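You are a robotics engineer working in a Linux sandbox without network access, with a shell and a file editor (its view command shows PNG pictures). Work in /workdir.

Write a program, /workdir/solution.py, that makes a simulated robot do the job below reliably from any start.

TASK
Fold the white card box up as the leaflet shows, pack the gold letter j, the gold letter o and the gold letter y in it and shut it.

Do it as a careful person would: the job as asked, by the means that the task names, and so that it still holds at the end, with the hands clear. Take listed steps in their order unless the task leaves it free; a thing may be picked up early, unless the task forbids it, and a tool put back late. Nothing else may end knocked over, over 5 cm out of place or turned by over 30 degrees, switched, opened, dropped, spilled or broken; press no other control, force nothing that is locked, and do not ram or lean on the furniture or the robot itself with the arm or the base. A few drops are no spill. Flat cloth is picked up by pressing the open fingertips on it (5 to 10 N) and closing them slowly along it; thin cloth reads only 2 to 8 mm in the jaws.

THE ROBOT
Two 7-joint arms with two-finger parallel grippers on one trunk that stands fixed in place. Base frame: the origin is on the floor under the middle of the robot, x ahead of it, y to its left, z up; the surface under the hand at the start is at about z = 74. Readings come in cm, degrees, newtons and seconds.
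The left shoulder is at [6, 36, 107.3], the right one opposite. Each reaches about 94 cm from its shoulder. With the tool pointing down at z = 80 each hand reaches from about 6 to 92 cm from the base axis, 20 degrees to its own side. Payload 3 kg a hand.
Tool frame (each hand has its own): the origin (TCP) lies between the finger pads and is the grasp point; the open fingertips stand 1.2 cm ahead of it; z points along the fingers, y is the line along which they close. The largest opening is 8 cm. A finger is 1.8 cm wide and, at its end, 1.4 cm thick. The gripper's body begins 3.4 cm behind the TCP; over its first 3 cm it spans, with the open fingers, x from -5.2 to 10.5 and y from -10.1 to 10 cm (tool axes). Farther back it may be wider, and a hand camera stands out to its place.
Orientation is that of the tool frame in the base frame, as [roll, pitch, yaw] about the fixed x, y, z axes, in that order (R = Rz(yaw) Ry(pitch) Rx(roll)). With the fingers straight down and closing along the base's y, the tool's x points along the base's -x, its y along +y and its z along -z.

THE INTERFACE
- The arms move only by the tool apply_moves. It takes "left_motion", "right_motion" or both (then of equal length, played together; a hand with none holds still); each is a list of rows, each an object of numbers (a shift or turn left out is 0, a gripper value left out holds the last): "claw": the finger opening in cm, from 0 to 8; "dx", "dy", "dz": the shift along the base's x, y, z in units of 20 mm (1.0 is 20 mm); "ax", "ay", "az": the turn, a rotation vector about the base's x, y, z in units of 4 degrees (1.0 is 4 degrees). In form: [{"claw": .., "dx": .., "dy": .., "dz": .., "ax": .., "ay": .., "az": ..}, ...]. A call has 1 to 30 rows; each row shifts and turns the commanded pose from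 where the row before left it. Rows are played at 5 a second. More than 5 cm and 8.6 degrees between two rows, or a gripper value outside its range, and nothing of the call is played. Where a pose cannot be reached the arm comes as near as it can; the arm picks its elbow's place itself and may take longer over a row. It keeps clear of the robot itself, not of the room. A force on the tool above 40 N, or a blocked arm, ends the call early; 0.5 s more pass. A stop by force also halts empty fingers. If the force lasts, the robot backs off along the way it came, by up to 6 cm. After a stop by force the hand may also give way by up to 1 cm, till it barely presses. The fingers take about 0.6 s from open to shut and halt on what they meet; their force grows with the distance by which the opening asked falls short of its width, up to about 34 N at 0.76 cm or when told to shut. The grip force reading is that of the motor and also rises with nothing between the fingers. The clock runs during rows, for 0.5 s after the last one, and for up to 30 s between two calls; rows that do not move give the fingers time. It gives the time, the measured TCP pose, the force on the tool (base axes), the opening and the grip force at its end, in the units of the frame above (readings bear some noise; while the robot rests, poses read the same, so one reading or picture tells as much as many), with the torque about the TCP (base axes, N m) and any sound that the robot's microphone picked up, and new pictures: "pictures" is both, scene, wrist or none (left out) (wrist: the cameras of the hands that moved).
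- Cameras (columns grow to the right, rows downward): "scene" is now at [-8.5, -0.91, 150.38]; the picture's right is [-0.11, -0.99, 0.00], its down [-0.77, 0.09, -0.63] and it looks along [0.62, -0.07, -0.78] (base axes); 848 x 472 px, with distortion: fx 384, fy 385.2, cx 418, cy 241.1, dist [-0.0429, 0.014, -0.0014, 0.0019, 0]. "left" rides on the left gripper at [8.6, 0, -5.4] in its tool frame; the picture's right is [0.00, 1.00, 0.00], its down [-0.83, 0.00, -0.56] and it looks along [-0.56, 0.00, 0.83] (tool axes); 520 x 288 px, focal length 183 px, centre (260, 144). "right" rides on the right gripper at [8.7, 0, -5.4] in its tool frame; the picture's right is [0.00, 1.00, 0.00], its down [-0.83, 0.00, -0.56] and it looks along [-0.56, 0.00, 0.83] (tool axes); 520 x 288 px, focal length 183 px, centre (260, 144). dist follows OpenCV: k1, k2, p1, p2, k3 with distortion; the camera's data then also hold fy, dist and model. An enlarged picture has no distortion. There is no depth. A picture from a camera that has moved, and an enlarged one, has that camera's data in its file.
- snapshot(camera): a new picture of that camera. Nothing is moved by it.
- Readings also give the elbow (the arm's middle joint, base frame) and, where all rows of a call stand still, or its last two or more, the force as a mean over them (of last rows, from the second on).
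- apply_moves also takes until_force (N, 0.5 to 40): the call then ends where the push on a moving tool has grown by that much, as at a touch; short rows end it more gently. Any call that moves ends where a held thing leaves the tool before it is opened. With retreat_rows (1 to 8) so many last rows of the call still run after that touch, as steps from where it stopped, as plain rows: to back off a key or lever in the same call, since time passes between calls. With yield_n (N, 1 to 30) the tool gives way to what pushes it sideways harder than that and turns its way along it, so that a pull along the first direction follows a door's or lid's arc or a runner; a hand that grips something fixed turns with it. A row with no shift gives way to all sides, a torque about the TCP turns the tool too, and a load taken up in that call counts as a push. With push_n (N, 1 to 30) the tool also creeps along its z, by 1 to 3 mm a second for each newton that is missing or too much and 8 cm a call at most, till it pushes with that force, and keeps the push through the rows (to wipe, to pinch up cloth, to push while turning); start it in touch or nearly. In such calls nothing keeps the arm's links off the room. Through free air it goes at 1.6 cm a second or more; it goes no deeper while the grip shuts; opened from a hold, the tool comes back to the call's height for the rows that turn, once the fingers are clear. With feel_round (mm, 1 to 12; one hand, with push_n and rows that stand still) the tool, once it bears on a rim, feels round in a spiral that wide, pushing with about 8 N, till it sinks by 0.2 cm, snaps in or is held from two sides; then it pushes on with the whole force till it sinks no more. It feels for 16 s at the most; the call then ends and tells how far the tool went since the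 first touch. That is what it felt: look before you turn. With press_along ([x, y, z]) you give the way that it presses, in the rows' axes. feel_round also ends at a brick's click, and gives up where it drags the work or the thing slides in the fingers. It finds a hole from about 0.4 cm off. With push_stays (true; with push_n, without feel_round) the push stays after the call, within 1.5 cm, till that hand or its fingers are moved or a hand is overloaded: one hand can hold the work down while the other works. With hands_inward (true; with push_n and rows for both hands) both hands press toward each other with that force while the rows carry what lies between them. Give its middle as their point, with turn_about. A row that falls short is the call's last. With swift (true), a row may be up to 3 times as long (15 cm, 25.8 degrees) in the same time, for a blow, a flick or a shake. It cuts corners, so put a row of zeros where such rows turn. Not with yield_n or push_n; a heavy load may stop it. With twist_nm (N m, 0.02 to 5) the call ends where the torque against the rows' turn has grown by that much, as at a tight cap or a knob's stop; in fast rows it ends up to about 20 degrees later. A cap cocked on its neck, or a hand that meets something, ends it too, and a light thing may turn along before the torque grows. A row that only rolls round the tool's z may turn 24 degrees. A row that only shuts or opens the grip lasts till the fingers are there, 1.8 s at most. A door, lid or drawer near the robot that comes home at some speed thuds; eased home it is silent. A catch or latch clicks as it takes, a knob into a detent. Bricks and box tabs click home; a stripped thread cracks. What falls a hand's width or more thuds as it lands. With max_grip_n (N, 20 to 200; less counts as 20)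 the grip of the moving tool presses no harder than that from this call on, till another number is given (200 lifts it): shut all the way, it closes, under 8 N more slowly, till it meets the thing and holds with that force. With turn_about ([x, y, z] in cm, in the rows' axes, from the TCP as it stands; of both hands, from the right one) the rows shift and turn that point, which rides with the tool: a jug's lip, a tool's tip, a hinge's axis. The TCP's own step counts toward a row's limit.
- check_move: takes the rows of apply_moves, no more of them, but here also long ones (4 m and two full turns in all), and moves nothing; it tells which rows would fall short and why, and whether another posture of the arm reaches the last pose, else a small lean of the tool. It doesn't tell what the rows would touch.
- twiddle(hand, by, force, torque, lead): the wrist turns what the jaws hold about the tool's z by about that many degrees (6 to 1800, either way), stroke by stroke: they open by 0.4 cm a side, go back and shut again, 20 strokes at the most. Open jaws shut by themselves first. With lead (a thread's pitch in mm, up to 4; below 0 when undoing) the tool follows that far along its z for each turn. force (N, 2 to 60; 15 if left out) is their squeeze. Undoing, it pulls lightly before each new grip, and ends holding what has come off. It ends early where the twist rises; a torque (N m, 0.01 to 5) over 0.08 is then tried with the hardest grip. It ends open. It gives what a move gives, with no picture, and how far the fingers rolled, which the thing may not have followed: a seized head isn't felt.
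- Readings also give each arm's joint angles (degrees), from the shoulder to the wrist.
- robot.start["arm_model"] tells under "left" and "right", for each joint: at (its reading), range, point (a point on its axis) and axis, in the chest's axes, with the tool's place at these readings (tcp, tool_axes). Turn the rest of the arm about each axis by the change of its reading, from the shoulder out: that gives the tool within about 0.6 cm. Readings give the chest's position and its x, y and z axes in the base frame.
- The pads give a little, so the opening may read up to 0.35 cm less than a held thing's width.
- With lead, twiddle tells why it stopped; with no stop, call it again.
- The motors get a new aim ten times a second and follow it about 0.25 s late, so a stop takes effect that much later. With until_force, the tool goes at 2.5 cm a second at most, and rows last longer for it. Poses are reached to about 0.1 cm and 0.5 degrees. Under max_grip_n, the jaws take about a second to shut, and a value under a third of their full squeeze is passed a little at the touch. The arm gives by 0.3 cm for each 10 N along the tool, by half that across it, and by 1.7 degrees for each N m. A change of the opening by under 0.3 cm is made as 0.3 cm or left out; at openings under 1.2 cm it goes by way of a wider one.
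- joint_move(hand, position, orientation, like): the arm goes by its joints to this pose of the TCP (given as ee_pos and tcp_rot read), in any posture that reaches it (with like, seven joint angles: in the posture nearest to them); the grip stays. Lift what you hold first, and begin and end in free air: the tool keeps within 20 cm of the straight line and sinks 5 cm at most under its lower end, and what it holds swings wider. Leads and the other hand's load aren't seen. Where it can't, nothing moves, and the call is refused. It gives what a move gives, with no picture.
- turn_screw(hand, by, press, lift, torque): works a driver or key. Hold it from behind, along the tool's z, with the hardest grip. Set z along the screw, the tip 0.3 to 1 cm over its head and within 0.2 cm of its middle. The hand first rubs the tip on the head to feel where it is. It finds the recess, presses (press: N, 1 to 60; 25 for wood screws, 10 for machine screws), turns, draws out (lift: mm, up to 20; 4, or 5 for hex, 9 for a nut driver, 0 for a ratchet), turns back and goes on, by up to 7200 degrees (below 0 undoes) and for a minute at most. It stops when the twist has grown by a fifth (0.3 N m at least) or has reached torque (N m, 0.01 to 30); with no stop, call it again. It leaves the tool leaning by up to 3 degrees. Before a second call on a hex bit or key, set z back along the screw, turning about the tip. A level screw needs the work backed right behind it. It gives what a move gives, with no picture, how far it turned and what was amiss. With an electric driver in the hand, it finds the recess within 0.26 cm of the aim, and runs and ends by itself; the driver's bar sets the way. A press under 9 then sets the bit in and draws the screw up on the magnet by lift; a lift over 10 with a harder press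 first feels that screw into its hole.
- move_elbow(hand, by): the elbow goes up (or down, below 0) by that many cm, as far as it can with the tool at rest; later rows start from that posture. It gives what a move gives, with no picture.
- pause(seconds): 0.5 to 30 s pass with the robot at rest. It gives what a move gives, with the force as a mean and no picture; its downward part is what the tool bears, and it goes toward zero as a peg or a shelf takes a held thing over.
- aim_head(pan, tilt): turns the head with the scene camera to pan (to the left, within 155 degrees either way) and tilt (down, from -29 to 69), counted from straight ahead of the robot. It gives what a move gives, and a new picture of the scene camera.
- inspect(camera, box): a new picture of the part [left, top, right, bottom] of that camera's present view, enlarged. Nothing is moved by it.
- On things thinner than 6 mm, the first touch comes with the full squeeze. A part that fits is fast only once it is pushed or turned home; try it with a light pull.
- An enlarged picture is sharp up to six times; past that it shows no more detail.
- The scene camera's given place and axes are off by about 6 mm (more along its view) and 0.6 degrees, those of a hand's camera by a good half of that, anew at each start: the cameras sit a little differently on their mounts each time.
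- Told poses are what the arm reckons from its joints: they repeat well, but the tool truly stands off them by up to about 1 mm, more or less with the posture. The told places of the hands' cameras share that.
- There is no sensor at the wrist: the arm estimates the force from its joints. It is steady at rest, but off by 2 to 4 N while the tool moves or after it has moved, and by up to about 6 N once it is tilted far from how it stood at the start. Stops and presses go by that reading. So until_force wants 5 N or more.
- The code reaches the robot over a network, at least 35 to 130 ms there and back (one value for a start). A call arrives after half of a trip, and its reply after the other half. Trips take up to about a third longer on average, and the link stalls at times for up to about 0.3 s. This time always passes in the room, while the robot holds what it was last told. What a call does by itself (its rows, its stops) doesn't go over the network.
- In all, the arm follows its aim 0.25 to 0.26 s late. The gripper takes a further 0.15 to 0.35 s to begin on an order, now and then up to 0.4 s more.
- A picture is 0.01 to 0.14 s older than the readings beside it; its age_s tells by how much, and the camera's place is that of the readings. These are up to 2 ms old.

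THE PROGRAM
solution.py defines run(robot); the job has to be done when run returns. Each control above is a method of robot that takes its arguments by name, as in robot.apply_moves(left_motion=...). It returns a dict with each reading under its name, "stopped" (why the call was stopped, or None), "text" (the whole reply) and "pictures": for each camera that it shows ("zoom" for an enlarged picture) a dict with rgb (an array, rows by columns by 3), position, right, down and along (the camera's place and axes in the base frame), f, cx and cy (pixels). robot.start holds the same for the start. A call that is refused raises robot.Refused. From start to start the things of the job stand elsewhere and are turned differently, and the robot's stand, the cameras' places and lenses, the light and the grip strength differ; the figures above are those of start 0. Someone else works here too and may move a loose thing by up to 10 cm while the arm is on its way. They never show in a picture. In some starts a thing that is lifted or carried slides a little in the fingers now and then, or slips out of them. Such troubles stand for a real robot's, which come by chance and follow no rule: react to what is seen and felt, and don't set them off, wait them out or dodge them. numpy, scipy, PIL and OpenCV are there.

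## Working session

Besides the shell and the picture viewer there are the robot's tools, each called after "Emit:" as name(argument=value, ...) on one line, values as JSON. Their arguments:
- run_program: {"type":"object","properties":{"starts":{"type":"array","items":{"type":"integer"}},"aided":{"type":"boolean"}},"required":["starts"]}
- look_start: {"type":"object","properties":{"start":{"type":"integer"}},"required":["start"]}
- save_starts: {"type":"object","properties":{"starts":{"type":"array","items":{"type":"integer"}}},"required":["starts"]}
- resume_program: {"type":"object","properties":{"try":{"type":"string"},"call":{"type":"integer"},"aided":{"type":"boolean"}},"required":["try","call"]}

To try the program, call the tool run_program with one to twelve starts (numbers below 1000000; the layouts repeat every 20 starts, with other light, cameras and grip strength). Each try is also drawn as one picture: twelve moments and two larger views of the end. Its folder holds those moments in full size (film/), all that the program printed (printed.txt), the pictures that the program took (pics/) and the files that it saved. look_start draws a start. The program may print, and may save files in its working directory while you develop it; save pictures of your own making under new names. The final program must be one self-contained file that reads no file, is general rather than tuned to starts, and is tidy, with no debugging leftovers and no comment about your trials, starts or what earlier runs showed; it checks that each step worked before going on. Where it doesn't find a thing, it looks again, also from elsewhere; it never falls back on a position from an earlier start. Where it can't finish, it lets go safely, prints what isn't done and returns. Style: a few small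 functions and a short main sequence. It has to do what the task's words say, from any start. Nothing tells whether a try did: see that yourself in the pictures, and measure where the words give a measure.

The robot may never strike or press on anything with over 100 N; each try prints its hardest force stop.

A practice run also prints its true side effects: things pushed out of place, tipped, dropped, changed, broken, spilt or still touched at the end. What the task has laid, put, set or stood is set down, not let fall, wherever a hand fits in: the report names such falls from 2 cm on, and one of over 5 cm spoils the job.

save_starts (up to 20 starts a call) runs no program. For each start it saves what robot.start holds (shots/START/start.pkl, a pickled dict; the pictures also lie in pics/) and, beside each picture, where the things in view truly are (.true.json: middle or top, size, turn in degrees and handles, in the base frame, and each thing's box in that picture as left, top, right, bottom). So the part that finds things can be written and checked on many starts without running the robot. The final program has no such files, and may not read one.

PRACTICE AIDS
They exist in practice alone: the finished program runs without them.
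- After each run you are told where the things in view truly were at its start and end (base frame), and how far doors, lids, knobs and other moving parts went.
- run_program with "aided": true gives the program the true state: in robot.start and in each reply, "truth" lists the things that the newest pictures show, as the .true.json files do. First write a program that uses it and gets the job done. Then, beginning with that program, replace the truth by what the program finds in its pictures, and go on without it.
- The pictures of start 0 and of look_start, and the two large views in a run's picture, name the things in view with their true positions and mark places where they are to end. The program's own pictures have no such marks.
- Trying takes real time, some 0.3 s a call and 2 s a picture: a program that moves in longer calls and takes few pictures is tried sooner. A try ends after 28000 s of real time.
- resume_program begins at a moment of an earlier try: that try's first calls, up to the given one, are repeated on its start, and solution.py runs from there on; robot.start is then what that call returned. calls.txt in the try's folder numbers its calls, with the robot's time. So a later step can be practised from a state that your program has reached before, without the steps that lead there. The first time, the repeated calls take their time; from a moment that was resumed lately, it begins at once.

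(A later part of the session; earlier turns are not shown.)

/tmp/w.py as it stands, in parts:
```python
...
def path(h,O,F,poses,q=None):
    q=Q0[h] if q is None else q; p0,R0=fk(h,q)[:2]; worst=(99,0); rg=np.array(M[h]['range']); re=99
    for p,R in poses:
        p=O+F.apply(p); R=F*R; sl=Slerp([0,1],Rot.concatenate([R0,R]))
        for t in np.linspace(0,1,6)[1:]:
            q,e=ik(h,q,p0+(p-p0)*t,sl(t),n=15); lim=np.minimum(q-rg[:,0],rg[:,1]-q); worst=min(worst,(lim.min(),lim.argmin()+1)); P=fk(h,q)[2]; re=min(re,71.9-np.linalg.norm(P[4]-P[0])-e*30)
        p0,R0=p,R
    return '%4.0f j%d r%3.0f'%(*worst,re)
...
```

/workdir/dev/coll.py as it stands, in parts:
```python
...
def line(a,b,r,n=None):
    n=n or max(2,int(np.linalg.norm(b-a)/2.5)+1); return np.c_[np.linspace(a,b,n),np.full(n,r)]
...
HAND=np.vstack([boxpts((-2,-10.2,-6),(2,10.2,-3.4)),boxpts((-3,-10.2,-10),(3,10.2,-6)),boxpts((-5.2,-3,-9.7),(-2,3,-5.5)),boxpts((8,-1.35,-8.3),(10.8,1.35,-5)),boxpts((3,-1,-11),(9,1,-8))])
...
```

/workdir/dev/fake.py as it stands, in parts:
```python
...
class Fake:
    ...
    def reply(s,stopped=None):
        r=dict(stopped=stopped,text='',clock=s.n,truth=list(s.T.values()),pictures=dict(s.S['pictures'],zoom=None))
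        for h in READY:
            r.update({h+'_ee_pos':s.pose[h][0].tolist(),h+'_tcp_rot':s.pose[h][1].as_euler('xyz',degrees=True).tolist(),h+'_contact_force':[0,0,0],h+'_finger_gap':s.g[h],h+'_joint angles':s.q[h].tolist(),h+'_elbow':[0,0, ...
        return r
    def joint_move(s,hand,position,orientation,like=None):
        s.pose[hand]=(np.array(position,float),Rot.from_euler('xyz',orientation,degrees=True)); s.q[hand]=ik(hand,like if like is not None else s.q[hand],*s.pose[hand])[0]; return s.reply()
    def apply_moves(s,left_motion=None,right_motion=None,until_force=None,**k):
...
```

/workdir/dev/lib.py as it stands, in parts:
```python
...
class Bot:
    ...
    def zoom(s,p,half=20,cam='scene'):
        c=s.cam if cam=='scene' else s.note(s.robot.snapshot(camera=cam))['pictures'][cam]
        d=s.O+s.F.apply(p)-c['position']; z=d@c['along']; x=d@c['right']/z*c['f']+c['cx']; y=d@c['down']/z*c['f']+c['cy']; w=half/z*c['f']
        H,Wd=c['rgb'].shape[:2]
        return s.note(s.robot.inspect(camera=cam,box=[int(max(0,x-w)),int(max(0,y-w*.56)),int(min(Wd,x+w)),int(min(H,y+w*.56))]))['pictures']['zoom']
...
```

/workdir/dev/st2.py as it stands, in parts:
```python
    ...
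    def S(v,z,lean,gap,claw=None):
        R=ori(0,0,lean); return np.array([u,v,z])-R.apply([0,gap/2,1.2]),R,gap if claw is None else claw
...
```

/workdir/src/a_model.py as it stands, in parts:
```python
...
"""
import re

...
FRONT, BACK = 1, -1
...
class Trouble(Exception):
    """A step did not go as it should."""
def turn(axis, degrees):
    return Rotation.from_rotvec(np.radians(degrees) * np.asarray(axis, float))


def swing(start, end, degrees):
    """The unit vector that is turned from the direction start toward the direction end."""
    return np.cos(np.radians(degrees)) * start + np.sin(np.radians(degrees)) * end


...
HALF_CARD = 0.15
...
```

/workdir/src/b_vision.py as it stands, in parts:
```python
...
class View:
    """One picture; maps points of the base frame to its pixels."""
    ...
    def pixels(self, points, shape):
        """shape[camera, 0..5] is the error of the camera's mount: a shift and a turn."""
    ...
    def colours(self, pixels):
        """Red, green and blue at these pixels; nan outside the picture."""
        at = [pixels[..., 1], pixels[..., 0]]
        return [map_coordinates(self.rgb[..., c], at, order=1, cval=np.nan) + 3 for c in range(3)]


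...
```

```bash
cd /workdir; grep -h "STOP" runs/*/printed.txt | cut -c1-260 | sed 's/[0-9.]\+/N/g' | sort | uniq -c | sort -rn | head -20; tail -5 runs/058_start0/calls.txt | cut -c1-300; python3 - <<'E'
import json,numpy as np,pickle
names=set()
for i in range(20):
    T={}
    for c in ('scene','left','right'):
        for t in json.load(open(f'shots/{i}/pics/000_{c}.true.json'))['things']: T[t['name']]=t
    names|=set(T)
    b=T['white card box']; a=np.radians(b['yaw']-180); R=np.array([[np.cos(a),np.sin(a)],[-np.sin(a),np.cos(a)]])
    s=f"{i:2d} box {b['centre'][0]:.0f},{b['centre'][1]:.0f},{(b['yaw']%360)-180:.0f}"
    for l in 'joy':
        t=T.get('gold letter '+l)
        if t:
            p=np.array(t['centre'][:2]); uv=R@(p-b['centre'][:2]); s+=f" | {l} {uv[0]:.0f},{uv[1]:.0f} r{np.linalg.norm(p-[6,36]):.0f} y{t['yaw']:.0f}"
    k=T.get('packing board')
    if k: uv=R@(np.array(k['centre'][:2])-b['centre'][:2]); s+=f" | board {uv[0]:.1f},{uv[1]:.1f},{(k['yaw']-b['yaw']+90+180)%180-0:.0f}"
    print(s)
print([n for n in names if 'white card' not in n])
print([k for k in pickle.load(open('shots/0/start.pkl','rb'))])
E
```

```text
     15    STOP stopped in row N (right hand): the force on the tool passed its limit  []
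     10    STOP  ['stops so far: N, the hardest at N N']
      5    STOP stopped in row N (left hand): the force on the tool passed its limit a []
      5    STOP  ['left hand out of reach, approached as far as the arm can: row N (row N: the arm would meet the other arm; short by N cm and N degrees)']
      4    STOP stopped in row N (right hand): the force on the tool passed its limit ['stops so far: N, the hardest at N N']
      4    STOP stopped in row N (right hand): the force on the tool changed by as muc []
      4    STOP stopped in row N (left hand): the force on the tool changed by as much []
      4    STOP  ['right hand out of reach, approached as far as the arm can: row N (row N: joint N at its end (N is at the shoulder); short by N cm and N degrees)']
      3    STOP  ['hardest press of base, trunk or arm so far: N N', 'stops so far: N']
      2    STOP stopped in row N (right hand): the force on the tool changed by as much as was asked; the commanded pose now lies on the row's line, as far along as the tool got ["stopped in row N (right hand): the force on the tool changed by as much as was asked; th
      2    STOP  ['right hand out of reach, approached as far as the arm can: row N (row N: the arm would meet the other arm; short by N cm and N degrees)']
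      2    STOP  ['heard: click, click']
      1    STOP stopped in row N (right hand): the force on the tool passed its limit []
      1    STOP stopped in row N (right hand): the force on the tool passed its limit  ['stops so far: N, the hardest at N N']
      1    STOP stopped in row N (right hand): the force on the tool changed by as mu []
      1    STOP stopped in row N (left hand): the held thing left the tool; the comman []
      1    STOP stopped in row N (left hand): the force on the tool passed its limit  []
      1    STOP stopped in row N (left hand): the force on the tool changed by as much as was asked; the commanded pose now lies on the row's line, as far along as the tool got ["stopped in row N (left hand): the force on the tool changed by as much as was asked; the 
254 468.9 s apply_moves
255 468.9 s snapshot
256 469.0 s inspect
257 479.6 s pause
258 479.7 s inspect
 0 box 56,-12,-3 | j 15,25 r71 y-86 | o 0,27 r56 y-97 | y -9,27 r48 y-148 | board 10.9,-2.6,0
 1 box 54,-10,4 | j 17,31 r65 y82 | o 6,29 r54 y-94 | y -3,32 r45 y-3 | board 14.1,-0.7,176
 2 box 56,-16,5 | j 13,26 r66 y5 | o -1,28 r53 y-71 | y -14,29 r42 y-34 | board 10.7,-2.6,0
 3 box 63,-24,4 | j 14,27 r76 y-164 | o 22,32 r81 y-3 | y -8,33 r54 y74
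 4 box 57,-2,-1 | j 11,31 r63 y-104 | o -1,29 r51 y-87 | y 8,23 r61 y82 | board 10.7,-2.5,0
 5 box 54,-15,0 | j 18,28 r69 y172 | o 0,26 r54 y-94 | y -10,26 r45 y97 | board 10.7,-2.8,0
 6 box 45,-11,-4 | j 15,29 r59 y-103 | o -1,30 r44 y61 | y -10,27 r36 y-87 | board 10.8,-2.7,0
 7 box 53,-7,0 | j 18,30 r66 y23 | o 8,24 r58 y-51 | y -14,25 r38 y-178 | board 10.8,-2.7,0
 8 box 60,-9,2 | j 19,29 r74 y-164 | o 0,27 r57 y-92 | y 11,25 r67 y7 | board 10.7,-2.7,0
 9 box 51,-11,-5 | j 7,36 r57 y-28 | o -5,35 r45 y-91 | y -17,32 r34 y98 | board 9.8,7.4,8
10 box 68,-20,6 | j 18,31 r80 y-110 | o 2,24 r69 y161 | y -14,21 r58 y-76 | board 10.8,-2.6,0
11 box 54,-9,4 | j 13,30 r61 y-134 | o -1,28 r49 y61 | y -13,26 r39 y-136
12 box 43,-17,0 | j 19,27 r62 y-70 | o 10,26 r54 y-25 | y -11,30 r35 y42 | board 10.8,-2.7,0
13 box 61,-21,-3 | j 15,25 r79 y-60 | o -1,23 r65 y-30 | y -13,23 r55 y151
14 box 53,-5,0 | j 11,24 r60 y2 | o -4,27 r44 y-177 | y 19,29 r66 y177 | board 10.8,-2.8,0
15 box 47,-6,-6 | j 11,26 r57 y-147 | o 0,23 r47 y-141 | y -12,27 r35 y47 | board 10.8,-2.6,0
16 box 68,-10,0 | j 12,26 r76 y-40 | o 3,24 r68 y-45 | y -13,21 r55 y-55 | board 10.8,-2.7,0
17 box 59,-15,1 | j 18,24 r75 y142 | o 6,25 r64 y-59 | y -4,24 r55 y116 | board 10.8,-2.7,0
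18 box 48,-16,3 | j 21,31 r65 y178 | o 12,24 r60 y80 | y -11,21 r44 y-52 | board 12.1,1.7,179
19 box 56,-10,3 | j 14,28 r64 y115 | o 2,29 r54 y25 | y -6,28 r46 y-143 | board 10.9,-2.6,0
['gold letter j', 'gold letter y', 'packing board', 'shirt basket', 'gold letter o', 'box leaflet', 'red t-shirt']
['stopped', 'text', 'clock', 'left_ee_pos', 'left_tcp_rot', 'left_contact_force', 'left_moment', 'left_finger_gap', 'left_grasp_force', 'left_joint angles', 'left_elbow', 'right_ee_pos', 'right_tcp_rot', 'right_contact_force', 'right_moment', 'right_finger_gap', 'right_grasp_force', 'right_joint angles', 'right_elbow', 'chest position', 'chest axes', 'head pan, tilt', 'pictures', 'arm_model']
```

```bash
cd /workdir; for r in 051 052 055 056 057 058; do echo == $r; grep -v "^[lr] " runs/${r}_start0/printed.txt | cut -c1-150 | tail -32; done | head -150
```

```text
== 051
    lbe=-8 lfe=-8 ls=85 rfe=-4 rs=84 @0.0,-0.2,0
    lbe=-8 lfe=-8 ls=85 rfe=-4 rs=84 @0.0,-0.2,0
   SHORT left [-0.15  0.18 -1.06]
    lbe=-8 lfe=-8 ls=85 rbe=-4 rfe=151 rs=91 @0.2,0.0,0
    lbe=-8 lfe=-8 ls=85 rbe=-4 rfe=88 rs=90 @0.2,0.0,0
   SHORT right [-0.08 -0.09 -0.58]
    lbe=-8 ls=85 rbe=154 rfe=88 rs=90 @0.2,0.0,1
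    lbe=-8 ls=85 rbe=90 rfe=88 rs=90 @0.2,0.0,1
   SHORT left [ 0.01  0.05 -0.67]
    lbe=-8 lfe=148 ls=90 rbe=90 rfe=88 rs=85 @0.2,0.0,0
    lbe=-8 lfe=86 ls=90 rbe=90 rfe=88 @0.2,0.0,0
   SHORT right [-0.2  -0.14 -0.82]
    lbe=147 lfe=86 ls=89 rbe=90 rfe=88 rs=85 @0.3,0.0,0
    lbe=85 lfe=86 ls=90 rbe=90 rfe=88 @0.3,0.0,0
   SHORT left [-0.03  0.11 -0.87]
    lbe=85 lfe=86 ls=89 rbe=89 rfe=88 @0.3,0.0,0
[ 51.8 -11.8  75.2] [-0. -0. -3.]
board 0.11 edge -0.08
    iw=20 lbe=85 lfe=86 ls=90 rbe=89 rfe=88 wt=64 @0.1,-0.1,0
    bw=1 fw=84 iw=-4 lbe=85 lfe=89 ls=91 rbe=89 rfe=89 rs=85 wt=10 @0.0,-0.1,1 tilt1
    fw=44 iw=4 lbe=85 lfe=87 ls=90 rbe=89 rfe=88 wt=29 @0.1,0.0,0
    fw=55 iw=11 lbe=85 lfe=88 ls=90 rbe=89 rfe=88 rs=85 wt=78 @0.2,0.0,0
    fw=88 iw=8 lbe=85 lfe=90 ls=90 rbe=89 rfe=92 rs=85 wt=63 @0.2,-0.1,0
   STOP stopped in row 9 (left hand): the held thing left the tool; the comman []
    fw=90 iw=40 lbe=85 lfe=90 ls=90 rbe=89 rfe=92 rs=90 wt=98 @0.2,-0.1,0
    fw=89 iw=64 lbe=85 lfe=90 ls=90 rbe=89 rfe=90 rs=90 wt=96 @0.2,0.1,0
    fw=89 iw=80 lbe=85 lfe=90 ls=90 rbe=89 rfe=90 rs=90 wt=85 @0.2,0.1,0
    fw=90 iw=110 lbe=85 lfe=90 ls=90 rbe=89 rfe=90 rs=88 wt=70 @0.2,0.1,0
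   STOP  ['heard: click, click']
    fw=90 iw=101 lbe=85 lfe=90 ls=90 rbe=89 rfe=90 rs=89 wt=79 @0.2,0.1,0
    fw=90 iw=100 lbe=85 lfe=90 ls=90 rbe=89 rfe=90 rs=89 wt=79 @0.2,0.1,0
    fw=90 iw=100 lbe=85 lfe=90 ls=90 rbe=89 rfe=90 rs=89 wt=79 @0.2,0.1,0
== 052
   SHORT right [-0.19 -0.11 -0.86]
    fw=90 iw=101 lfe=90 ls=90 lid=-1 rbe=89 rfe=90 rs=89 wt=79 @0.2,0.3,0 tilt11
    fw=90 iw=101 lfe=90 ls=90 lid=2 lf=18 rbe=89 rfe=90 rs=89 wt=79 @0.2,0.2,0 tilt11
    fw=90 iw=101 lfe=90 ls=90 lid=12 lf=12 rbe=89 rfe=90 rs=89 wt=79 @0.2,0.0,0
    fw=90 iw=101 lfe=90 ls=90 lid=21 lf=7 rbe=89 rfe=90 rs=89 wt=80 @0.2,0.0,0
    fw=90 iw=101 lfe=90 ls=90 lid=16 lf=-11 rbe=89 rfe=90 rs=89 wt=80 @0.3,-0.1,1
    fw=90 iw=101 lfe=90 ls=90 lid=7 lf=1 rbe=89 rfe=90 rs=89 wt=80 @0.3,-0.1,0
    bw=34 fw=90 iw=101 lbe=86 lfe=90 ls=90 lf=1 rbe=89 rfe=90 rs=89 wt=80 @0.3,-0.1,0
== 055
    bw=34 fw=90 iw=101 lbe=86 llw=34 ls=90 lid=7 lf=1 rbe=89 rfe=90 rs=89 wt=80 @0.0,0.0,1
    bw=37 fw=90 iw=101 lbe=86 llw=103 ls=90 lid=5 rbe=89 rfe=90 rs=89 wt=80 @-0.1,-0.1,0
    fw=90 iw=100 lbe=86 llw=55 ls=90 lid=6 rbe=89 rfe=90 rs=89 wt=80 @0.0,0.0,0
    bw=34 fw=90 iw=100 lbe=86 ls=90 lid=7 rbe=89 rfe=90 rlw=34 rs=89 wt=80 @-0.1,-0.1,0
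    bw=33 fw=90 iw=100 llw=55 ls=90 lid=7 rbe=89 rfe=90 rlw=102 rs=89 wt=80 @-0.1,-0.1,0
    fw=90 iw=100 lbe=86 ls=90 lid=6 rbe=89 rfe=90 rlw=54 rs=89 wt=80 @-0.1,-0.1,0
    fw=90 iw=100 lbe=85 llw=55 ls=90 lid=2 rbe=89 rfe=90 rs=89 wt=80 @0.0,-0.1,0
z -0.1026535529238802
    bw=-1 fw=90 iw=100 llw=96 ls=90 rbe=89 rfe=90 rlw=54 rs=89 wt=80 @-0.1,-0.1,-1
    fw=90 iw=100 llw=135 ls=90 rbe=89 rfe=90 rlw=54 rs=89 wt=81 @-0.3,-0.2,-2
    fw=90 iw=100 llw=136 ls=90 rbe=89 rfe=90 rlw=54 rs=89 wt=81 @-0.4,-0.1,-2
    fw=90 iw=100 lbe=85 llw=79 ls=90 lid=2 rbe=89 rfe=90 rs=89 wt=81 @-0.3,-0.1,-1
    fw=90 iw=100 lbe=85 lfe=90 llw=79 ls=90 lid=3 rbe=89 rfe=90 rs=89 wt=81 @-0.2,-0.1,-1
    fw=90 iw=100 llw=79 ls=90 lid=2 rbe=89 rfe=90 rlw=54 rs=89 wt=81 @-0.2,-0.1,0
z -0.15265355292387825
    fw=90 iw=100 llw=79 ls=90 rbe=89 rfe=90 rlw=93 rs=89 wt=81 @0.1,0.1,1
    fw=90 iw=100 llw=79 ls=90 rbe=89 rfe=90 rlw=126 rs=89 wt=81 @0.4,0.2,3
    fw=90 iw=100 llw=79 ls=90 rbe=89 rfe=90 rlw=126 rs=89 wt=81 @0.4,0.2,3
    fw=90 iw=100 llw=79 ls=90 lid=2 rbe=89 rfe=90 rlw=73 rs=89 wt=81 @0.4,0.1,2
    fw=90 iw=100 lbe=85 ls=90 lid=2 rbe=89 rfe=90 rlw=73 rs=89 wt=81 @0.3,0.1,2
    fw=90 iw=100 lbe=85 ls=90 lid=3 rbe=89 rfe=90 rs=89 wt=81 @0.3,0.1,2
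== 056
    bw=34 fw=90 iw=101 lbe=86 llw=34 ls=90 lid=7 lf=1 rbe=89 rfe=90 rs=89 wt=80 @0.1,0.0,1
    bw=38 fw=90 iw=100 lbe=86 llw=103 ls=90 lid=5 rbe=89 rfe=90 rs=89 wt=80 @-0.1,-0.1,0
    fw=90 iw=100 lbe=86 llw=55 ls=90 lid=6 rbe=89 rfe=90 rs=89 wt=80 @0.0,0.0,0
    bw=34 fw=90 iw=100 lbe=86 ls=90 lid=7 rbe=89 rfe=90 rlw=34 rs=89 wt=80 @-0.1,-0.1,0
    bw=34 fw=90 iw=100 llw=55 ls=90 lid=7 rbe=89 rfe=90 rlw=102 rs=89 wt=80 @-0.1,-0.1,0
    fw=90 iw=100 lbe=86 ls=90 lid=7 rbe=89 rfe=90 rlw=54 rs=89 wt=80 @-0.1,-0.1,0
    fw=90 iw=100 lbe=85 llw=55 ls=90 lid=2 rbe=89 rfe=90 rs=89 wt=81 @0.0,-0.1,0
z -0.5026535529238803
    bw=-1 fw=90 iw=100 llw=102 ls=90 rbe=89 rfe=90 rlw=54 rs=89 wt=81 @0.0,-0.1,0
    bw=-1 fw=90 iw=100 llw=150 ls=90 rbe=89 rfe=90 rlw=54 rs=89 wt=81 @-0.1,-0.1,0
    bw=-1 fw=90 iw=100 llw=151 ls=90 rbe=89 rfe=90 rlw=54 rs=89 wt=81 @-0.1,-0.1,0
    fw=90 iw=100 lbe=85 llw=88 ls=90 lid=2 rbe=89 rfe=90 rs=89 wt=81 @-0.1,-0.1,0
    fw=90 iw=100 lbe=85 lfe=90 llw=88 ls=90 lid=3 rbe=89 rfe=90 rs=89 wt=81 @-0.1,-0.1,0
    fw=90 iw=100 llw=88 ls=90 lid=2 rbe=89 rfe=90 rlw=54 rs=89 wt=81 @-0.1,-0.1,0
z -0.5726535529238743
    fw=90 iw=100 llw=88 ls=90 rbe=89 rfe=90 rlw=100 rs=89 wt=81 @0.0,0.0,1
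    fw=90 iw=100 llw=88 ls=90 rbe=89 rfe=90 rlw=149 rs=89 wt=81 @0.2,0.1,1
    fw=90 iw=100 llw=88 ls=90 rbe=89 rfe=90 rlw=149 rs=89 wt=81 @0.2,0.0,2
    fw=90 iw=100 llw=88 ls=90 lid=2 rbe=89 rfe=90 rlw=87 rs=89 wt=81 @0.2,0.1,2
    fw=90 iw=100 lbe=85 ls=90 lid=3 rbe=89 rfe=90 rlw=87 rs=89 wt=81 @0.2,0.1,2
    fw=90 iw=99 llw=88 ls=90 lid=5 lf=17 rbe=89 rfe=90 rlw=87 rs=89 wt=81 @0.1,0.2,1 tilt11
    bw=6 fw=90 iw=99 llw=88 ls=90 lid=8 lf=112 rbe=89 rfe=90 rlw=87 rs=89 wt=81 @0.2,0.0,1
    bw=50 fw=90 iw=99 llw=88 ls=90 lid=16 lf=61 rbe=89 rfe=90 rlw=87 rs=89 wt=81 @0.2,0.0,1
    bw=5 fw=90 iw=99 lbe=85 llw=88 ls=90 lf=62 rbe=89 rfe=90 rs=89 wt=81 @0.2,0.0,1
    bw=5 fw=90 iw=99 lbe=85 ls=90 lf=62 rbe=89 rfe=90 rs=89 wt=81 @0.2,0.0,1
== 057
   SHORT left [-0.09  0.16 -0.87]
wall top -0.03178707056028429
    fw=90 iw=98 lfe=90 llw=88 ls=90 lid=5 lf=62 rfe=90 rlw=87 rs=89 wt=82 @0.0,0.0,0
    bw=81 fw=90 iw=97 llw=88 ls=90 lid=16 lf=43 rfe=90 rlw=87 rs=89 wt=82 @0.0,0.0,0
    fw=90 iw=97 lbe=85 llw=88 ls=90 lid=6 lf=60 rbe=89 rfe=90 rs=89 wt=82 @0.0,0.0,0
    bw=30 fw=90 iw=96 llw=88 ls=90 lid=6 lf=60 rbe=89 rfe=90 rlw=87 rs=89 wt=83 @0.0,0.0,0
    bw=90 fw=90 iw=96 lbe=90 llw=88 ls=90 lid=-34 lf=169 rbe=90 rfe=90 rlw=87 wt=83 @-0.0,0.1,0
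   STOP stopped in row 4 (right hand): the force on the tool passed its limit  []
    bw=62 fw=90 iw=94 lbe=88 llw=88 ls=90 lid=-8 lf=172 rbe=90 rfe=90 rlw=87 wt=85 @0.2,3.2,0 tilt2
    bw=62 fw=90 iw=94 lbe=88 llw=88 ls=90 lid=-6 lf=172 rfe=90 rlw=87 rs=89 wt=85 @-0.0,6.7,0
    bw=57 fw=90 iw=94 lbe=87 llw=88 ls=90 lid=-1 lf=172 rfe=90 rlw=87 rs=89 wt=85 @-0.2,7.7,0
    bw=58 fw=90 iw=94 lbe=88 llw=88 ls=90 lid=-4 lf=172 rbe=90 rlw=87 rs=89 wt=85 @-0.1,9.0,0 tilt2
    bw=60 fw=90 iw=94 lbe=88 llw=88 ls=90 lid=-5 lf=172 rlw=87 rs=89 wt=85 @-0.1,9.4,0 tilt1
    bw=61 fw=90 iw=94 lbe=88 llw=88 ls=90 lid=-5 lf=172 rbe=90 rlw=87 rs=89 wt=85 @-0.1,9.3,0 tilt1
    bw=58 fw=90 iw=94 lbe=88 llw=88 ls=90 lid=-2 lf=172 rbe=90 rlw=87 rs=89 wt=85 @-0.0,9.8,0
    bw=56 fw=90 lbe=87 llw=88 ls=90 lf=172 rbe=89 rlw=87 rs=89 @-0.1,10.1,0
    bw=51 fw=90 lbe=87 llw=88 ls=90 lid=4 lf=172 rbe=89 rlw=87 rs=89 @0.0,10.5,0
    bw=46 fw=90 lbe=86 llw=88 ls=90 lid=10 lf=172 rbe=89 rlw=87 rs=89 @0.0,11.0,0
    bw=45 fw=90 lbe=86 llw=88 ls=90 lid=11 lf=172 rbe=89 rlw=87 rs=89 @0.0,11.1,0
    bw=45 fw=90 lbe=86 llw=88 ls=90 lid=11 lf=172 rbe=89 rlw=87 rs=89 @0.0,11.1,0
    bw=40 fw=90 lbe=86 llw=88 ls=90 lid=-2 lf=172 rbe=85 rlw=87 rs=89 @-0.0,9.7,0 tilt18
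    bw=34 fw=90 iw=94 lbe=86 llw=88 ls=90 lid=-2 lf=172 rbe=85 rlw=87 rs=89 wt=85 @11.1,-33.7,-30 tilt70
    bw=34 fw=90 iw=94 lbe=86 llw=88 ls=90 lid=-2 rbe=85 rlw=87 rs=89 wt=85 @11.1,-33.7,-30 tilt70
== 058
    fw=90 iw=96 lbe=85 llw=88 ls=90 lid=6 lf=60 rbe=89 rfe=90 rlw=87 rs=89 wt=83 @0.0,0.0,0
    bw=81 fw=90 iw=96 llw=88 ls=90 lid=13 lf=60 rbe=89 rfe=90 rlw=87 rs=89 wt=83 @0.0,0.0,0
    bw=88 fw=90 iw=96 lbe=90 llw=88 ls=90 lid=11 rbe=89 rfe=90 rlw=87 rs=89 wt=83 @0.0,0.0,0
    bw=90 fw=90 iw=96 lbe=90 llw=88 ls=90 lid=28 rbe=90 rfe=90 rlw=87 rs=89 wt=83 @0.0,0.0,0
    bw=90 fw=90 iw=96 lbe=90 llw=88 ls=90 lid=38 lf=60 rbe=90 rfe=90 rlw=87 wt=83 @0.0,0.0,0
    bw=91 fw=90 iw=96 lbe=93 llw=88 lid=47 lf=60 rbe=93 rfe=91 rlw=87 rs=89 wt=83 @-0.0,0.1,0
    bw=91 fw=90 iw=96 lbe=93 llw=88 ls=90 lid=54 lf=60 rbe=93 rfe=91 rlw=87 wt=83 @-0.0,0.1,0
   SHORT left [-0.1  -0.07 -0.55]
    bw=90 fw=90 lbe=90 llw=88 ls=90 lid=51 lf=60 rbe=90 rlw=87 rs=89 wt=83 @-0.0,0.5,0
    bw=90 fw=90 lbe=90 llw=88 ls=90 lid=61 lf=60 rbe=90 rlw=87 rs=89 wt=83 @-0.0,0.5,0
    bw=90 fw=90 iw=96 lbe=90 llw=88 ls=90 lid=64 lf=112 rbe=90 rlw=87 rs=89 wt=83 @-0.0,0.3,0
    bw=90 fw=90 lbe=90 llw=88 ls=90 lid=69 lf=112 rbe=90 rlw=87 rs=89 wt=83 @-0.0,0.3,0
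    bw=90 fw=90 lbe=90 llw=88 ls=90 lid=74 lf=110 rbe=90 rlw=88 rs=89 wt=83 @-0.0,0.3,0
    bw=90 fw=90 iw=96 lbe=90 llw=88 ls=90 lid=76 lf=97 rbe=90 rlw=88 rs=89 wt=83 @-0.0,0.3,0
    bw=88 fw=90 iw=96 lbe=90 llw=88 ls=90 lid=94 lf=86 rbe=90 rlw=88 rs=90 wt=83 @-0.0,0.4,0
    bw=88 fw=90 iw=96 lbe=90 llw=88 ls=90 lid=94 lf=86 rbe=90 rlw=88 rs=90 wt=83 @0.1,0.4,0
    bw=88 fw=90 iw=96 llw=88 ls=90 lid=94 lf=86 rfe=90 rlw=88 rs=90 wt=83 @0.1,0.4,0
    bw=88 fw=90 iw=96 llw=88 lid=94 lf=86 rfe=90 rlw=88 rs=90 wt=83 @0.1,0.4,0
```

```bash
cd /workdir; python3 --version; sed -i 's/^import re$/import re\nfrom typing import NamedTuple/' src/a_model.py
cat > src/d_motion.py <<'E'
# ---------------------------------------------------------------- motion

FINGER_END, FINGER_HALF, FINGER_THICK = 1.2, 0.9, 1.35
READY = {'left': ([50, 16, 98], [-65, 53, 98, 133, -57, 71, 65]),
         'right': ([50, -30, 98], [-89, 54, 103, 140, -57, 70, 49])}


class Pose(NamedTuple):
    """The TCP's place, the tool's rotation, and the opening to ask for (None keeps it)."""
    at: np.ndarray
    facing: Rotation
    claw: float = None

    def moved(self, shift):
        return self._replace(at=self.at + shift)

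    def up(self, height):
        return self.moved(height * Z)

    def back(self, distance):
        return self.moved(self.facing.apply(-distance * Z))

    def opened(self, claw):
        return self._replace(claw=claw)

    def turned(self, rotation, pivot=np.zeros(3)):
        return Pose(pivot + rotation.apply(self.at - pivot), rotation * self.facing, self.claw)


def facing(yaw=0, lean_u=0, lean_v=0):
    """Fingers down, closing along v at yaw 0; the wrist leans toward +u and +v."""
    return turn(X, -lean_v) * turn(Y, lean_u) * turn(Z, yaw) * turn(Y, 180)


def tips_at(point, rotation, claw, x=0.0, y=0.0):
    """The pose that puts the spot (x, y) of the fingertips' plane on a point."""
    return Pose(np.array(point, float) - rotation.apply([x, y, FINGER_END]), rotation, claw)


def shut_tips_at(point, rotation, *directions):
    """The pose in which the shut fingertips reach just up to a point in each of these directions."""
    reach = sum(d * (np.abs(rotation.inv().apply(d)) @ [FINGER_HALF, FINGER_THICK, 0]) for d in directions)
    return tips_at(point - reach, rotation, 0)


def against(hinge, flat, inward, angle, radius, rotation):
    """Shut fingertips against the outer face of a panel that is folded from flat toward inward."""
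    normal = swing(inward, -flat, angle)
    return shut_tips_at(hinge + radius * swing(flat, inward, angle) - HALF_CARD * normal, rotation, normal)


def difference(start, end):
    return end.at - start.at, (end.facing * start.facing.inv()).as_rotvec(degrees=True)


def even_steps(starts, ways, step):
    """Cuts the hands' ways into poses that lie one row apart, so that they end each leg together."""
    tracks = [[start] for start in starts]
    for leg in range(max(map(len, ways))):
        goals = [way[min(leg, len(way) - 1)] for way in ways]
        gaps = [difference(track[-1], goal) for track, goal in zip(tracks, goals)]
        count = 1 + int(max(max(np.linalg.norm(d) / step, np.linalg.norm(a) / 8.4) for d, a in gaps))
        for track, goal, (shift, angle) in zip(tracks, goals, gaps):
            track += [Pose(goal.at - left * shift, turn(angle, -left) * goal.facing, goal.claw)
                      for left in np.linspace(1, 0, count + 1)[1:]]
    return tracks


def row_between(start, end):
    shift, angle = difference(start, end)
    row = dict(zip(('dx', 'dy', 'dz', 'ax', 'ay', 'az'), map(float, [*shift / 2, *angle / 4])))
    return row if end.claw is None else {**row, 'claw': float(end.claw)}


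class Hand:
    """One arm; end is the end of the box that it works from. Poses are in the box's frame."""

    def __init__(self, bench, name, end):
        self.bench, self.name, self.end = bench, name, end
        self.aim = self.measured()

    def reading(self, name):
        return self.bench.reply[f'{self.name}_{name}']

    def measured(self):
        return Pose(np.array(self.reading('ee_pos')), Rotation.from_euler('xyz', self.reading('tcp_rot'), degrees=True))

    def pose(self):
        origin, rotation = self.bench.frame()
        return self.measured().moved(-origin).turned(rotation.inv())

    def settle(self, stopped):
        """Takes the measured pose as the commanded one after a stop, or if a free hand is off it."""
        off = np.linalg.norm(self.aim.at - self.measured().at)
        if stopped or off > 1.5 or (off > 0.2 and np.linalg.norm(self.reading('contact_force')) < 5.5):
            self.aim = self.measured()

    def go(self, *poses, **options):
        self.bench.move({self: poses}, **options)

    def get_ready(self):
        """Goes to a posture with the elbow out, in which the two arms have room for each other."""
        position, joints = READY[self.name]
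        self.bench.reply = self.bench.robot.joint_move(
            hand=self.name, position=position, orientation=[180, 0, 180], like=joints)
        self.settle(True)

    def touch_down(self, pose, above=0.5, below=1.6):
        """Lowers the hand through a pose until it touches; returns how far above the pose that is."""
        self.go(pose.up(above))
        self.go(pose.up(-below), step=0.15, until_force=6)
        return self.pose().at[2] - pose.at[2]

    def press(self, force):
        """Presses down, and goes on pressing until this hand is moved again."""
        self.go(self.pose(), hold=5, push_n=force, push_stays=True, press_along=[0, 0, -1])

    def pinch(self, pose, what, least=0.1):
        self.go(pose.opened(0), step=0.3, hold=4)
        if self.reading('finger_gap') < least:
            raise Trouble(f'the fingers missed {what}')

    def rise(self, height):
        pose = self.pose()
        if pose.at[2] < height:
            self.go(pose.up(height - pose.at[2]))


class Arms:
    """The two hands, and the frame of the box that they work in."""

    def __init__(self, robot):
        self.robot, self.reply = robot, robot.start
        self.shape = {'x': 0.0, 'y': 0.0, 'z': 0.0, 'yaw': 0.0}
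        self.hands = self.left, self.right = Hand(self, 'left', FRONT), Hand(self, 'right', BACK)

    def frame(self):
        return np.array([self.shape[k] for k in 'xyz']), turn(Z, self.shape['yaw'])

    def wait(self, seconds):
        self.reply = self.robot.pause(seconds=seconds)

    def move(self, ways, step=3.0, hold=0, **options):
        """Leads hands through their poses by at most step cm a row, then rests for hold rows."""
        origin, rotation = self.frame()
        hands = list(ways)
        ahead = [[pose.turned(rotation).moved(origin) for pose in way] for way in ways.values()]
        ahead = [way + [way[-1].opened(None)] * hold for way in ahead]
        while ahead[0]:
            tracks = even_steps([hand.aim for hand in hands], ahead, step)
            rows = {f'{hand.name}_motion': [row_between(*pair) for pair in zip(track, track[1:31])]
                    for hand, track in zip(hands, tracks)}
            self.reply = self.robot.apply_moves(**rows, **options)
            stopped = self.reply['stopped'] or ''
            for hand, track in zip(hands, tracks):
                hand.aim = track[:31][-1]
                hand.settle(stopped or 'push_n' in options)
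            if 'as much as was asked' in stopped:
                return
            if stopped and 'held thing' not in stopped:
                raise Trouble(stopped)
            next_row = int(re.search(r'row (\d+)', stopped)[1]) if stopped else 31
            ahead = [track[next_row:] for track in tracks]


E
cat > /tmp/t.py <<'E'
def run(robot):
    b=Arms(robot); T={t['name']:t for t in robot.start['truth']}
    b.shape=dict(x=56.5,y=-11.9,z=75.2,yaw=0.)
    for h in b.hands[::-1]: h.get_ready()
    for l in 'joy':
        t=T['gold letter '+l]; R=facing(-90,0,-34)
        eye=np.array(t['centre'])-[56.5,-11.9,75.2]+Z*22
        p=Pose(eye-R.apply([8.6,0,-5.4]),R,8)
        b.left.go(p)
        r=robot.inspect(camera='left',box=[200,110,320,178]); print([x for x in r['truth'] if l==x['name'][-1]], r['pictures']['zoom']['along'])
    b.left.go(Pose(np.array([4,24,20.]),facing(-90,0,-10),8),pictures='wrist')
    robot.snapshot(camera='scene')
E
cat src/a_model.py src/d_motion.py /tmp/t.py > solution.py
```

```text
Python 3.13.15
```

Emit:
run_program(starts=[0], aided=true)

```text
start 0: the program ran to its end; ended at 15 s after 10 calls; force stops 0; side effects: none; picture: runs/059_start0/film.png
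truly, at the start (base frame, cm): white card box middle [56.5, -11.9, 75.3], turned 177.0 degrees; gold letter j middle [72.7, 12.4, 76.0], turned -86.0 degrees; white card box inside top [56.5, -12.1, 75.5], turned 177.0 degrees; gold letter o middle [58.1, 14.6, 76.0], turned -97.0 degrees; gold letter y middle [49.2, 15.1, 76.0], turned -148.0 degrees; white card box right side middle [45.2, -11.4, 75.3], turned to -0.0 degrees (shut 90.0, open 0.0); white card box right back ear middle [44.7, -22.1, 75.3], turned to 0.0 degrees (shut 90.0, open 0.0); white card box back wall middle [56.0, -22.7, 75.3], turned to -0.0 degrees (shut 90.0, open 0.0); red t-shirt middle [76.0, 37.5, 77.6], its own corners (two of the hem, then the upper outer ends) [[75.6, 45.4, 74.5], [76.4, 38.2, 74.5], [66.2, 32.6, 74.5], [83.7, 43.0, 74.5]], the middle of its top edge [73.7, 29.1, 74.9], 20% lying open; shirt basket middle [75.1, 37.8, 78.0], turned -180.0 degrees; white card box right front ear middle [45.7, -0.6, 75.3], turned to -0.0 degrees (shut 90.0, open 0.0); white card box right lid wing middle [45.3, -32.9, 75.3], turned to 0.0 degrees (shut 90.0, open 0.0); white card box front wall middle [57.0, -1.1, 75.3], turned to -0.0 degrees (shut 90.0, open 0.0); white card box lid middle [55.5, -33.0, 75.3], turned to 0.0 degrees (shut 90.0, open 0.0); white card box left side middle [67.8, -12.5, 75.3], turned to -0.0 degrees (shut 90.0, open 0.0); packing board middle [67.2, -15.1, 74.6], turned -93.0 degrees
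truly, at the end (base frame, cm): white card box middle [56.5, -11.9, 75.3], turned 177.0 degrees; gold letter j middle [72.7, 12.4, 76.0], turned -86.0 degrees; white card box inside top [56.5, -12.1, 75.5], turned 177.0 degrees; gold letter o middle [58.1, 14.6, 76.0], turned -97.0 degrees; gold letter y middle [49.2, 15.1, 76.0], turned -148.0 degrees; white card box inner wall middle [57.3, 4.8, 75.3], turned to -0.0 degrees (shut 90.0, open 0.0); white card box wall top middle [57.2, 1.9, 75.3], turned to -0.0 degrees (shut 90.0, open 0.0); white card box right lid wing middle [45.3, -32.9, 75.3], turned to 0.0 degrees (shut 90.0, open 0.0); white card box lid middle [55.5, -33.0, 75.3], turned to 0.0 degrees (shut 90.0, open 0.0); white card box front wall middle [57.0, -1.1, 75.3], turned to -0.0 degrees (shut 90.0, open 0.0); white card box back wall middle [56.0, -22.7, 75.3], turned to -0.0 degrees (shut 90.0, open 0.0); white card box right back ear middle [44.7, -22.1, 75.3], turned to 0.0 degrees (shut 90.0, open 0.0); white card box left front ear middle [68.3, -1.7, 75.3], turned to -0.0 degrees (shut 90.0, open 0.0); white card box lid flap middle [55.0, -42.8, 75.3], turned to 0.0 degrees (shut 90.0, open 0.0); white card box left lid wing middle [65.7, -33.8, 75.3], turned to 0.0 degrees (shut 90.0, open 0.0); white card box right front ear middle [45.7, -0.6, 75.3], turned to -0.0 degrees (shut 90.0, open 0.0)
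truly, parts that move: white card box right side turns from 90 (shut) to 0 (open) degrees: -0 at the start, -0 to -0 on the way, -0 at the end; white card box right back ear turns from 90 (shut) to 0 (open) degrees: 0 at the start, 0 to 0 on the way, 0 at the end; white card box back wall turns from 90 (shut) to 0 (open) degrees: -0 at the start, -0 to -0 on the way, -0 at the end; white card box right front ear turns from 90 (shut) to 0 (open) degrees: -0 at the start, -0 to -0 on the way, -0 at the end; white card box right lid wing turns from 90 (shut) to 0 (open) degrees: 0 at the start, 0 to 0 on the way, 0 at the end; white card box front wall turns from 90 (shut) to 0 (open) degrees: -0 at the start, -0 to -0 on the way, -0 at the end; white card box lid turns from 90 (shut) to 0 (open) degrees: 0 at the start, 0 to 0 on the way, 0 at the end; white card box left side turns from 90 (shut) to 0 (open) degrees: -0 at the start, -0 to -0 on the way, -0 at the end
[{'name': 'gold letter j', 'centre': [72.7, 12.4, 76.0], 'size': [4.5, 6.6, 1.6], 'yaw': -86.0, 'tilt': 0, 'foot_top_z': [75.2, 76.8]}] [-1.080e-02 -6.000e-04 -9.999e-01]
[{'name': 'gold letter o', 'centre': [58.1, 14.6, 76.0], 'size': [4.8, 6.5, 1.6], 'yaw': -97.0, 'tilt': 0, 'foot_top_z': [75.2, 76.8]}] [-0.0033 -0.0013 -1.    ]
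[{'name': 'gold letter y', 'centre': [49.2, 15.1, 76.0], 'size': [4.8, 6.6, 1.6], 'yaw': -148.0, 'tilt': 0, 'foot_top_z': [75.2, 76.8]}] [-0.004  -0.0012 -1.    ]
```

```bash
cd /workdir; python3 - <<'E'
import json,cv2,numpy as np,glob
exec(open('src/a_model.py').read()+open('src/b_vision.py').read())
T={'j':([72.7,12.4],-86),'o':([58.1,14.6],-97),'y':([49.2,15.1],-148)}
ims=[]
for l,f in zip('joy',sorted(glob.glob('runs/059_start0/pics/*zoom.png'))):
    p=json.load(open(f[:-3]+'json')); p=dict(p); 
    if l=='j': print(p)
    p['rgb']=cv2.imread(f)[...,::-1]
    v=View('left',p); c,a=T[l]; R=turn(Z,a)
    g=np.arange(-4.5,4.5,.02); P=np.array([*c,76.8])+g[None,:,None]*R.apply(X)-g[:,None,None]*R.apply(Y)
    im=np.nan_to_num(np.stack(v.colours(v.pixels(P,{})),-1)).clip(0,255).astype('u1')[...,::-1].copy()
    for k in range(-4,5):
        x=int((k+4.5)/.02); cv2.line(im,(x,0),(x,450),(255,255,255) if k else (255,0,0),1); cv2.line(im,(0,x),(450,x),(255,255,255) if k else (255,0,0),1)
    ims.append(im)
w=cv2.imread(sorted(glob.glob('runs/059_start0/pics/*left.png'))[-1]); s=cv2.imread(sorted(glob.glob('runs/059_start0/pics/*scene.png'))[-1])
row=np.zeros((472,1350,3),'u1'); row[:288,:500]=w[:,10:510]; row[:,502:]=s
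cv2.imwrite('/tmp/m.png',np.vstack([np.hstack(ims),row]))
E
```

```text
{'position': [72.84, 12.46, 98.04], 'right': [0.9999, -0.0046, -0.0108], 'down': [-0.0046, -1.0, 0.0007], 'along': [-0.0108, -0.0006, -0.9999], 'f': 774.1, 'cx': 260.0, 'cy': 144.0, 'age_s': 0.025}
```

View /tmp/m.png

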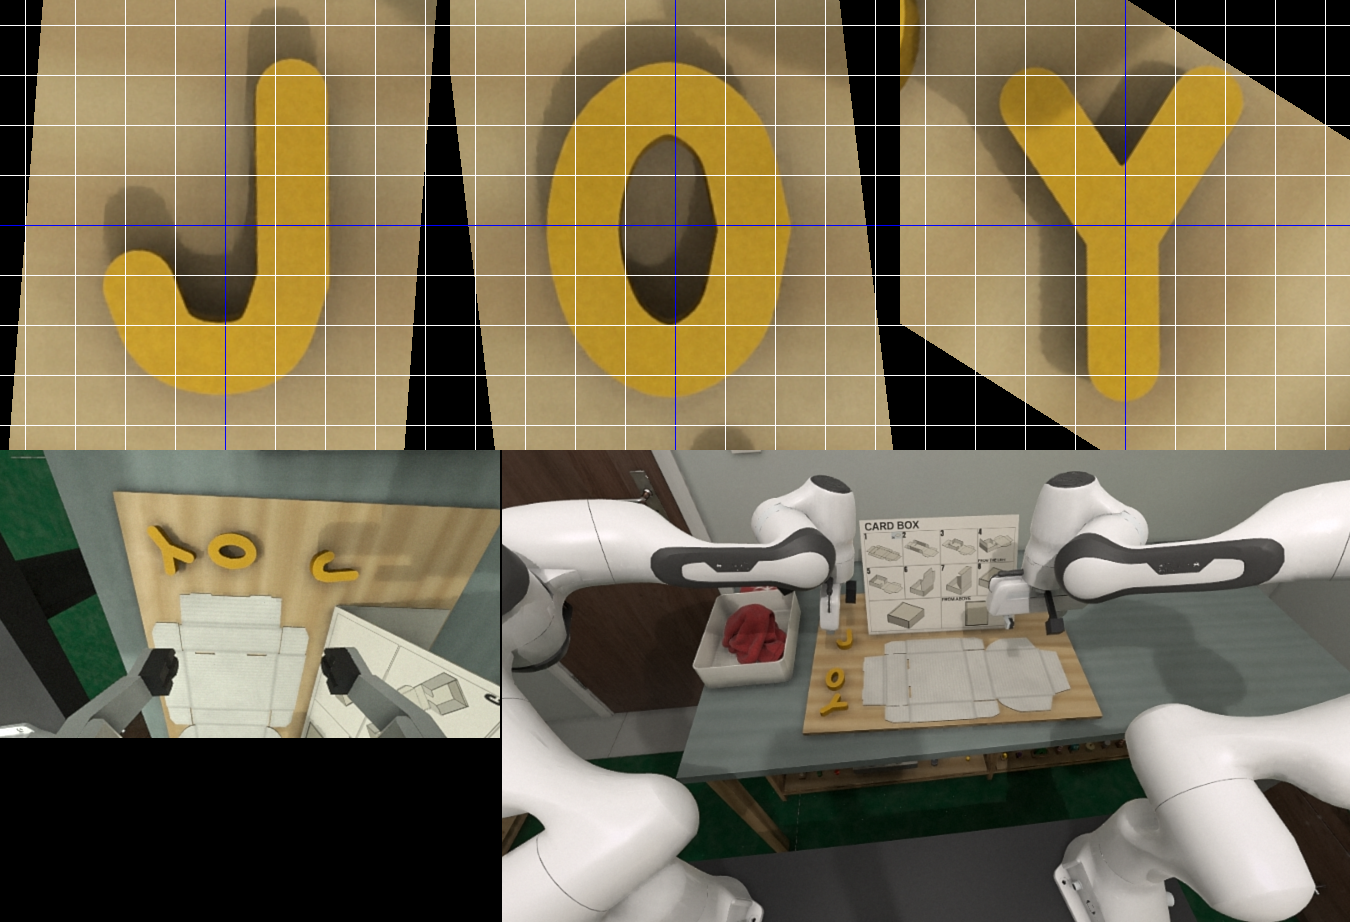

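```bash
cd /workdir; cat > dev/grasps.py <<'E'
import json,numpy as np,sys
sys.path.insert(0,'dev')
from coll import HAND,boxpts
exec(open('src/a_model.py').read()+open('src/d_motion.py').read())
def truth(i):
    T={}
    for c in ('scene','left','right'):
        for t in json.load(open(f'shots/{i}/pics/000_{c}.true.json'))['things']: T[t['name']]=t
    return T
def clearance(T,S):
    k=T['shirt basket']; L=turn(Z,-k['yaw']).apply(S[:,:3]-k['centre']); d=np.linalg.norm(np.maximum(abs(L)-np.array(k['size'])/2,0),axis=1)-S[:,3]
    b=T['white card box']; F=turn(Z,b['yaw']-180); c=np.array([*b['centre'][:2],75.2])+F.apply([26.4,-2.6,0]); yaw=b['yaw']-180
    if 'box leaflet' in T: c=np.array([*T['box leaflet']['centre'][:2],75.2]); yaw=T['box leaflet']['yaw']+90
    L=turn(Z,-yaw).apply(S[:,:3]-c); L[:,0]+=26.4
    t=np.clip(((L[:,0]-17)*.485+L[:,2]*.874),0,30.3); near=np.c_[17+.485*t,np.clip(L[:,1],-21,21),.874*t]
    e=np.linalg.norm(L-near,axis=1)*np.where((L[:,0]>near[:,0]+.01)&(L[:,2]<26)&(abs(L[:,1])<21),-1,1)-S[:,3]
    return d.min(),e.min()
if __name__=='__main__':
  G={'j':(1.52,.9),'o':(0,0),'y':(0,-1.7)}
  for i in range(20):
    T=truth(i); b=T['white card box']; F=turn(Z,b['yaw']-180); k=T['shirt basket']; uv=F.inv().apply(np.array(k['centre'])-b['centre'])
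    s=f"{i:2d} basket {uv[0]:.0f},{uv[1]:.0f} y{k['yaw']:.0f} top{T['red t-shirt']['top_z']:.0f} L{int('box leaflet' in T)}"
    for l in 'joy':
        t=T['gold letter '+l]; p=np.array([*t['centre'][:2],75.8])+turn(Z,t['yaw']).apply([*G[l],0]); s+=' | '+l
        for a in (90,-90):
            yaw=(t['yaw']+a+300)%360-300
            P=tips_at(p,facing(yaw),0); S=np.c_[P.at+P.facing.apply(HAND[:,:3]),HAND[:,3]]
            d,e=clearance(T,S); s+=f" {yaw:4.0f}:"+(f"B{d:.1f}" if d<2 else '')+(f"L{e:.1f}" if e<2 else '')
    print(s)
E
python3 dev/grasps.py
```

```text
 0 basket 16,51 y-180 top86 L0 | j    4:L1.0 -176:L1.0 | o   -7:B1.7 -187:B1.7 | y  -58: -238:Traceback (most recent call last):
  File "/workdir/dev/grasps.py", line 21, in <module>
    T=truth(i); b=T['white card box']; F=turn(Z,b['yaw']-180); k=T['shirt basket']; uv=F.inv().apply(np.array(k['centre'])-b['centre'])
                                                                 ~^^^^^^^^^^^^^^^^
KeyError: 'shirt basket'
```

```bash
cd /workdir; python3 - <<'E'
import cv2,numpy as np
ims=[]
for i in range(20):
    import pickle
    im=pickle.load(open(f'shots/{i}/start.pkl','rb'))['pictures']['scene']['rgb'][60:330,130:640,::-1].copy()
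    im=cv2.resize(im,None,fx=.75,fy=.75,interpolation=cv2.INTER_AREA); cv2.putText(im,str(i),(3,18),0,.6,(0,255,255),2); ims.append(im)
cv2.imwrite('/tmp/m.png',np.vstack([np.hstack(ims[i:i+4]) for i in range(0,20,4)]))
E
python3 - <<'E'
import sys; sys.path.insert(0,'/workdir/dev')
import os; os.chdir('/workdir')
from grasps import *
for i in range(20):
    T=truth(i); b=T['white card box']; F=turn(Z,b['yaw']-180); s=str(i)
    for n in ('shirt basket','box leaflet','red t-shirt'):
        if n in T: k=T[n]; uv=F.inv().apply(np.array(k['centre'])-b['centre']); s+=f" | {n[-6:]} {uv[0]:.0f},{uv[1]:.0f} base {k['centre'][0]:.0f},{k['centre'][1]:.0f} y{k.get('yaw',0):.0f}"
    print(s)
E
```

```text
0 | basket 16,51 base 75,38 y-180 | -shirt 17,50 base 76,38 y0
1 | eaflet 30,-2 base 83,-10 y-90
2 | eaflet 26,-3 base 83,-16 y-85
3
4 | eaflet 26,-2 base 84,-5 y-91
5 | eaflet 26,-3 base 80,-18 y-90
6 | basket 16,55 base 65,43 y180 | eaflet 27,-2 base 71,-15 y-94 | -shirt 17,55 base 66,42 y0
7
8 | eaflet 26,-3 base 87,-11 y-88
9 | eaflet 25,10 base 77,-3 y-87
10
11 | basket 19,51 base 70,43 y180 | -shirt 20,50 base 71,42 y0
12 | basket 22,50 base 65,33 y-180 | eaflet 26,-3 base 70,-20 y-90 | -shirt 23,50 base 66,32 y0
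13 | basket 16,50 base 80,28 y-180 | -shirt 17,50 base 81,28 y0
14 | basket 22,53 base 75,48 y-180 | eaflet 26,-3 base 79,-8 y-90 | -shirt 23,52 base 76,48 y0
15 | basket 13,50 base 65,43 y180 | eaflet 27,-2 base 73,-11 y-96 | -shirt 14,50 base 66,42 y0
16
17 | -shirt 23,47 base 81,32 y0
18 | eaflet 28,2 base 76,-13 y-88 | -shirt 25,53 base 71,38 y0
19 | eaflet 27,-2 base 83,-11 y-87
```

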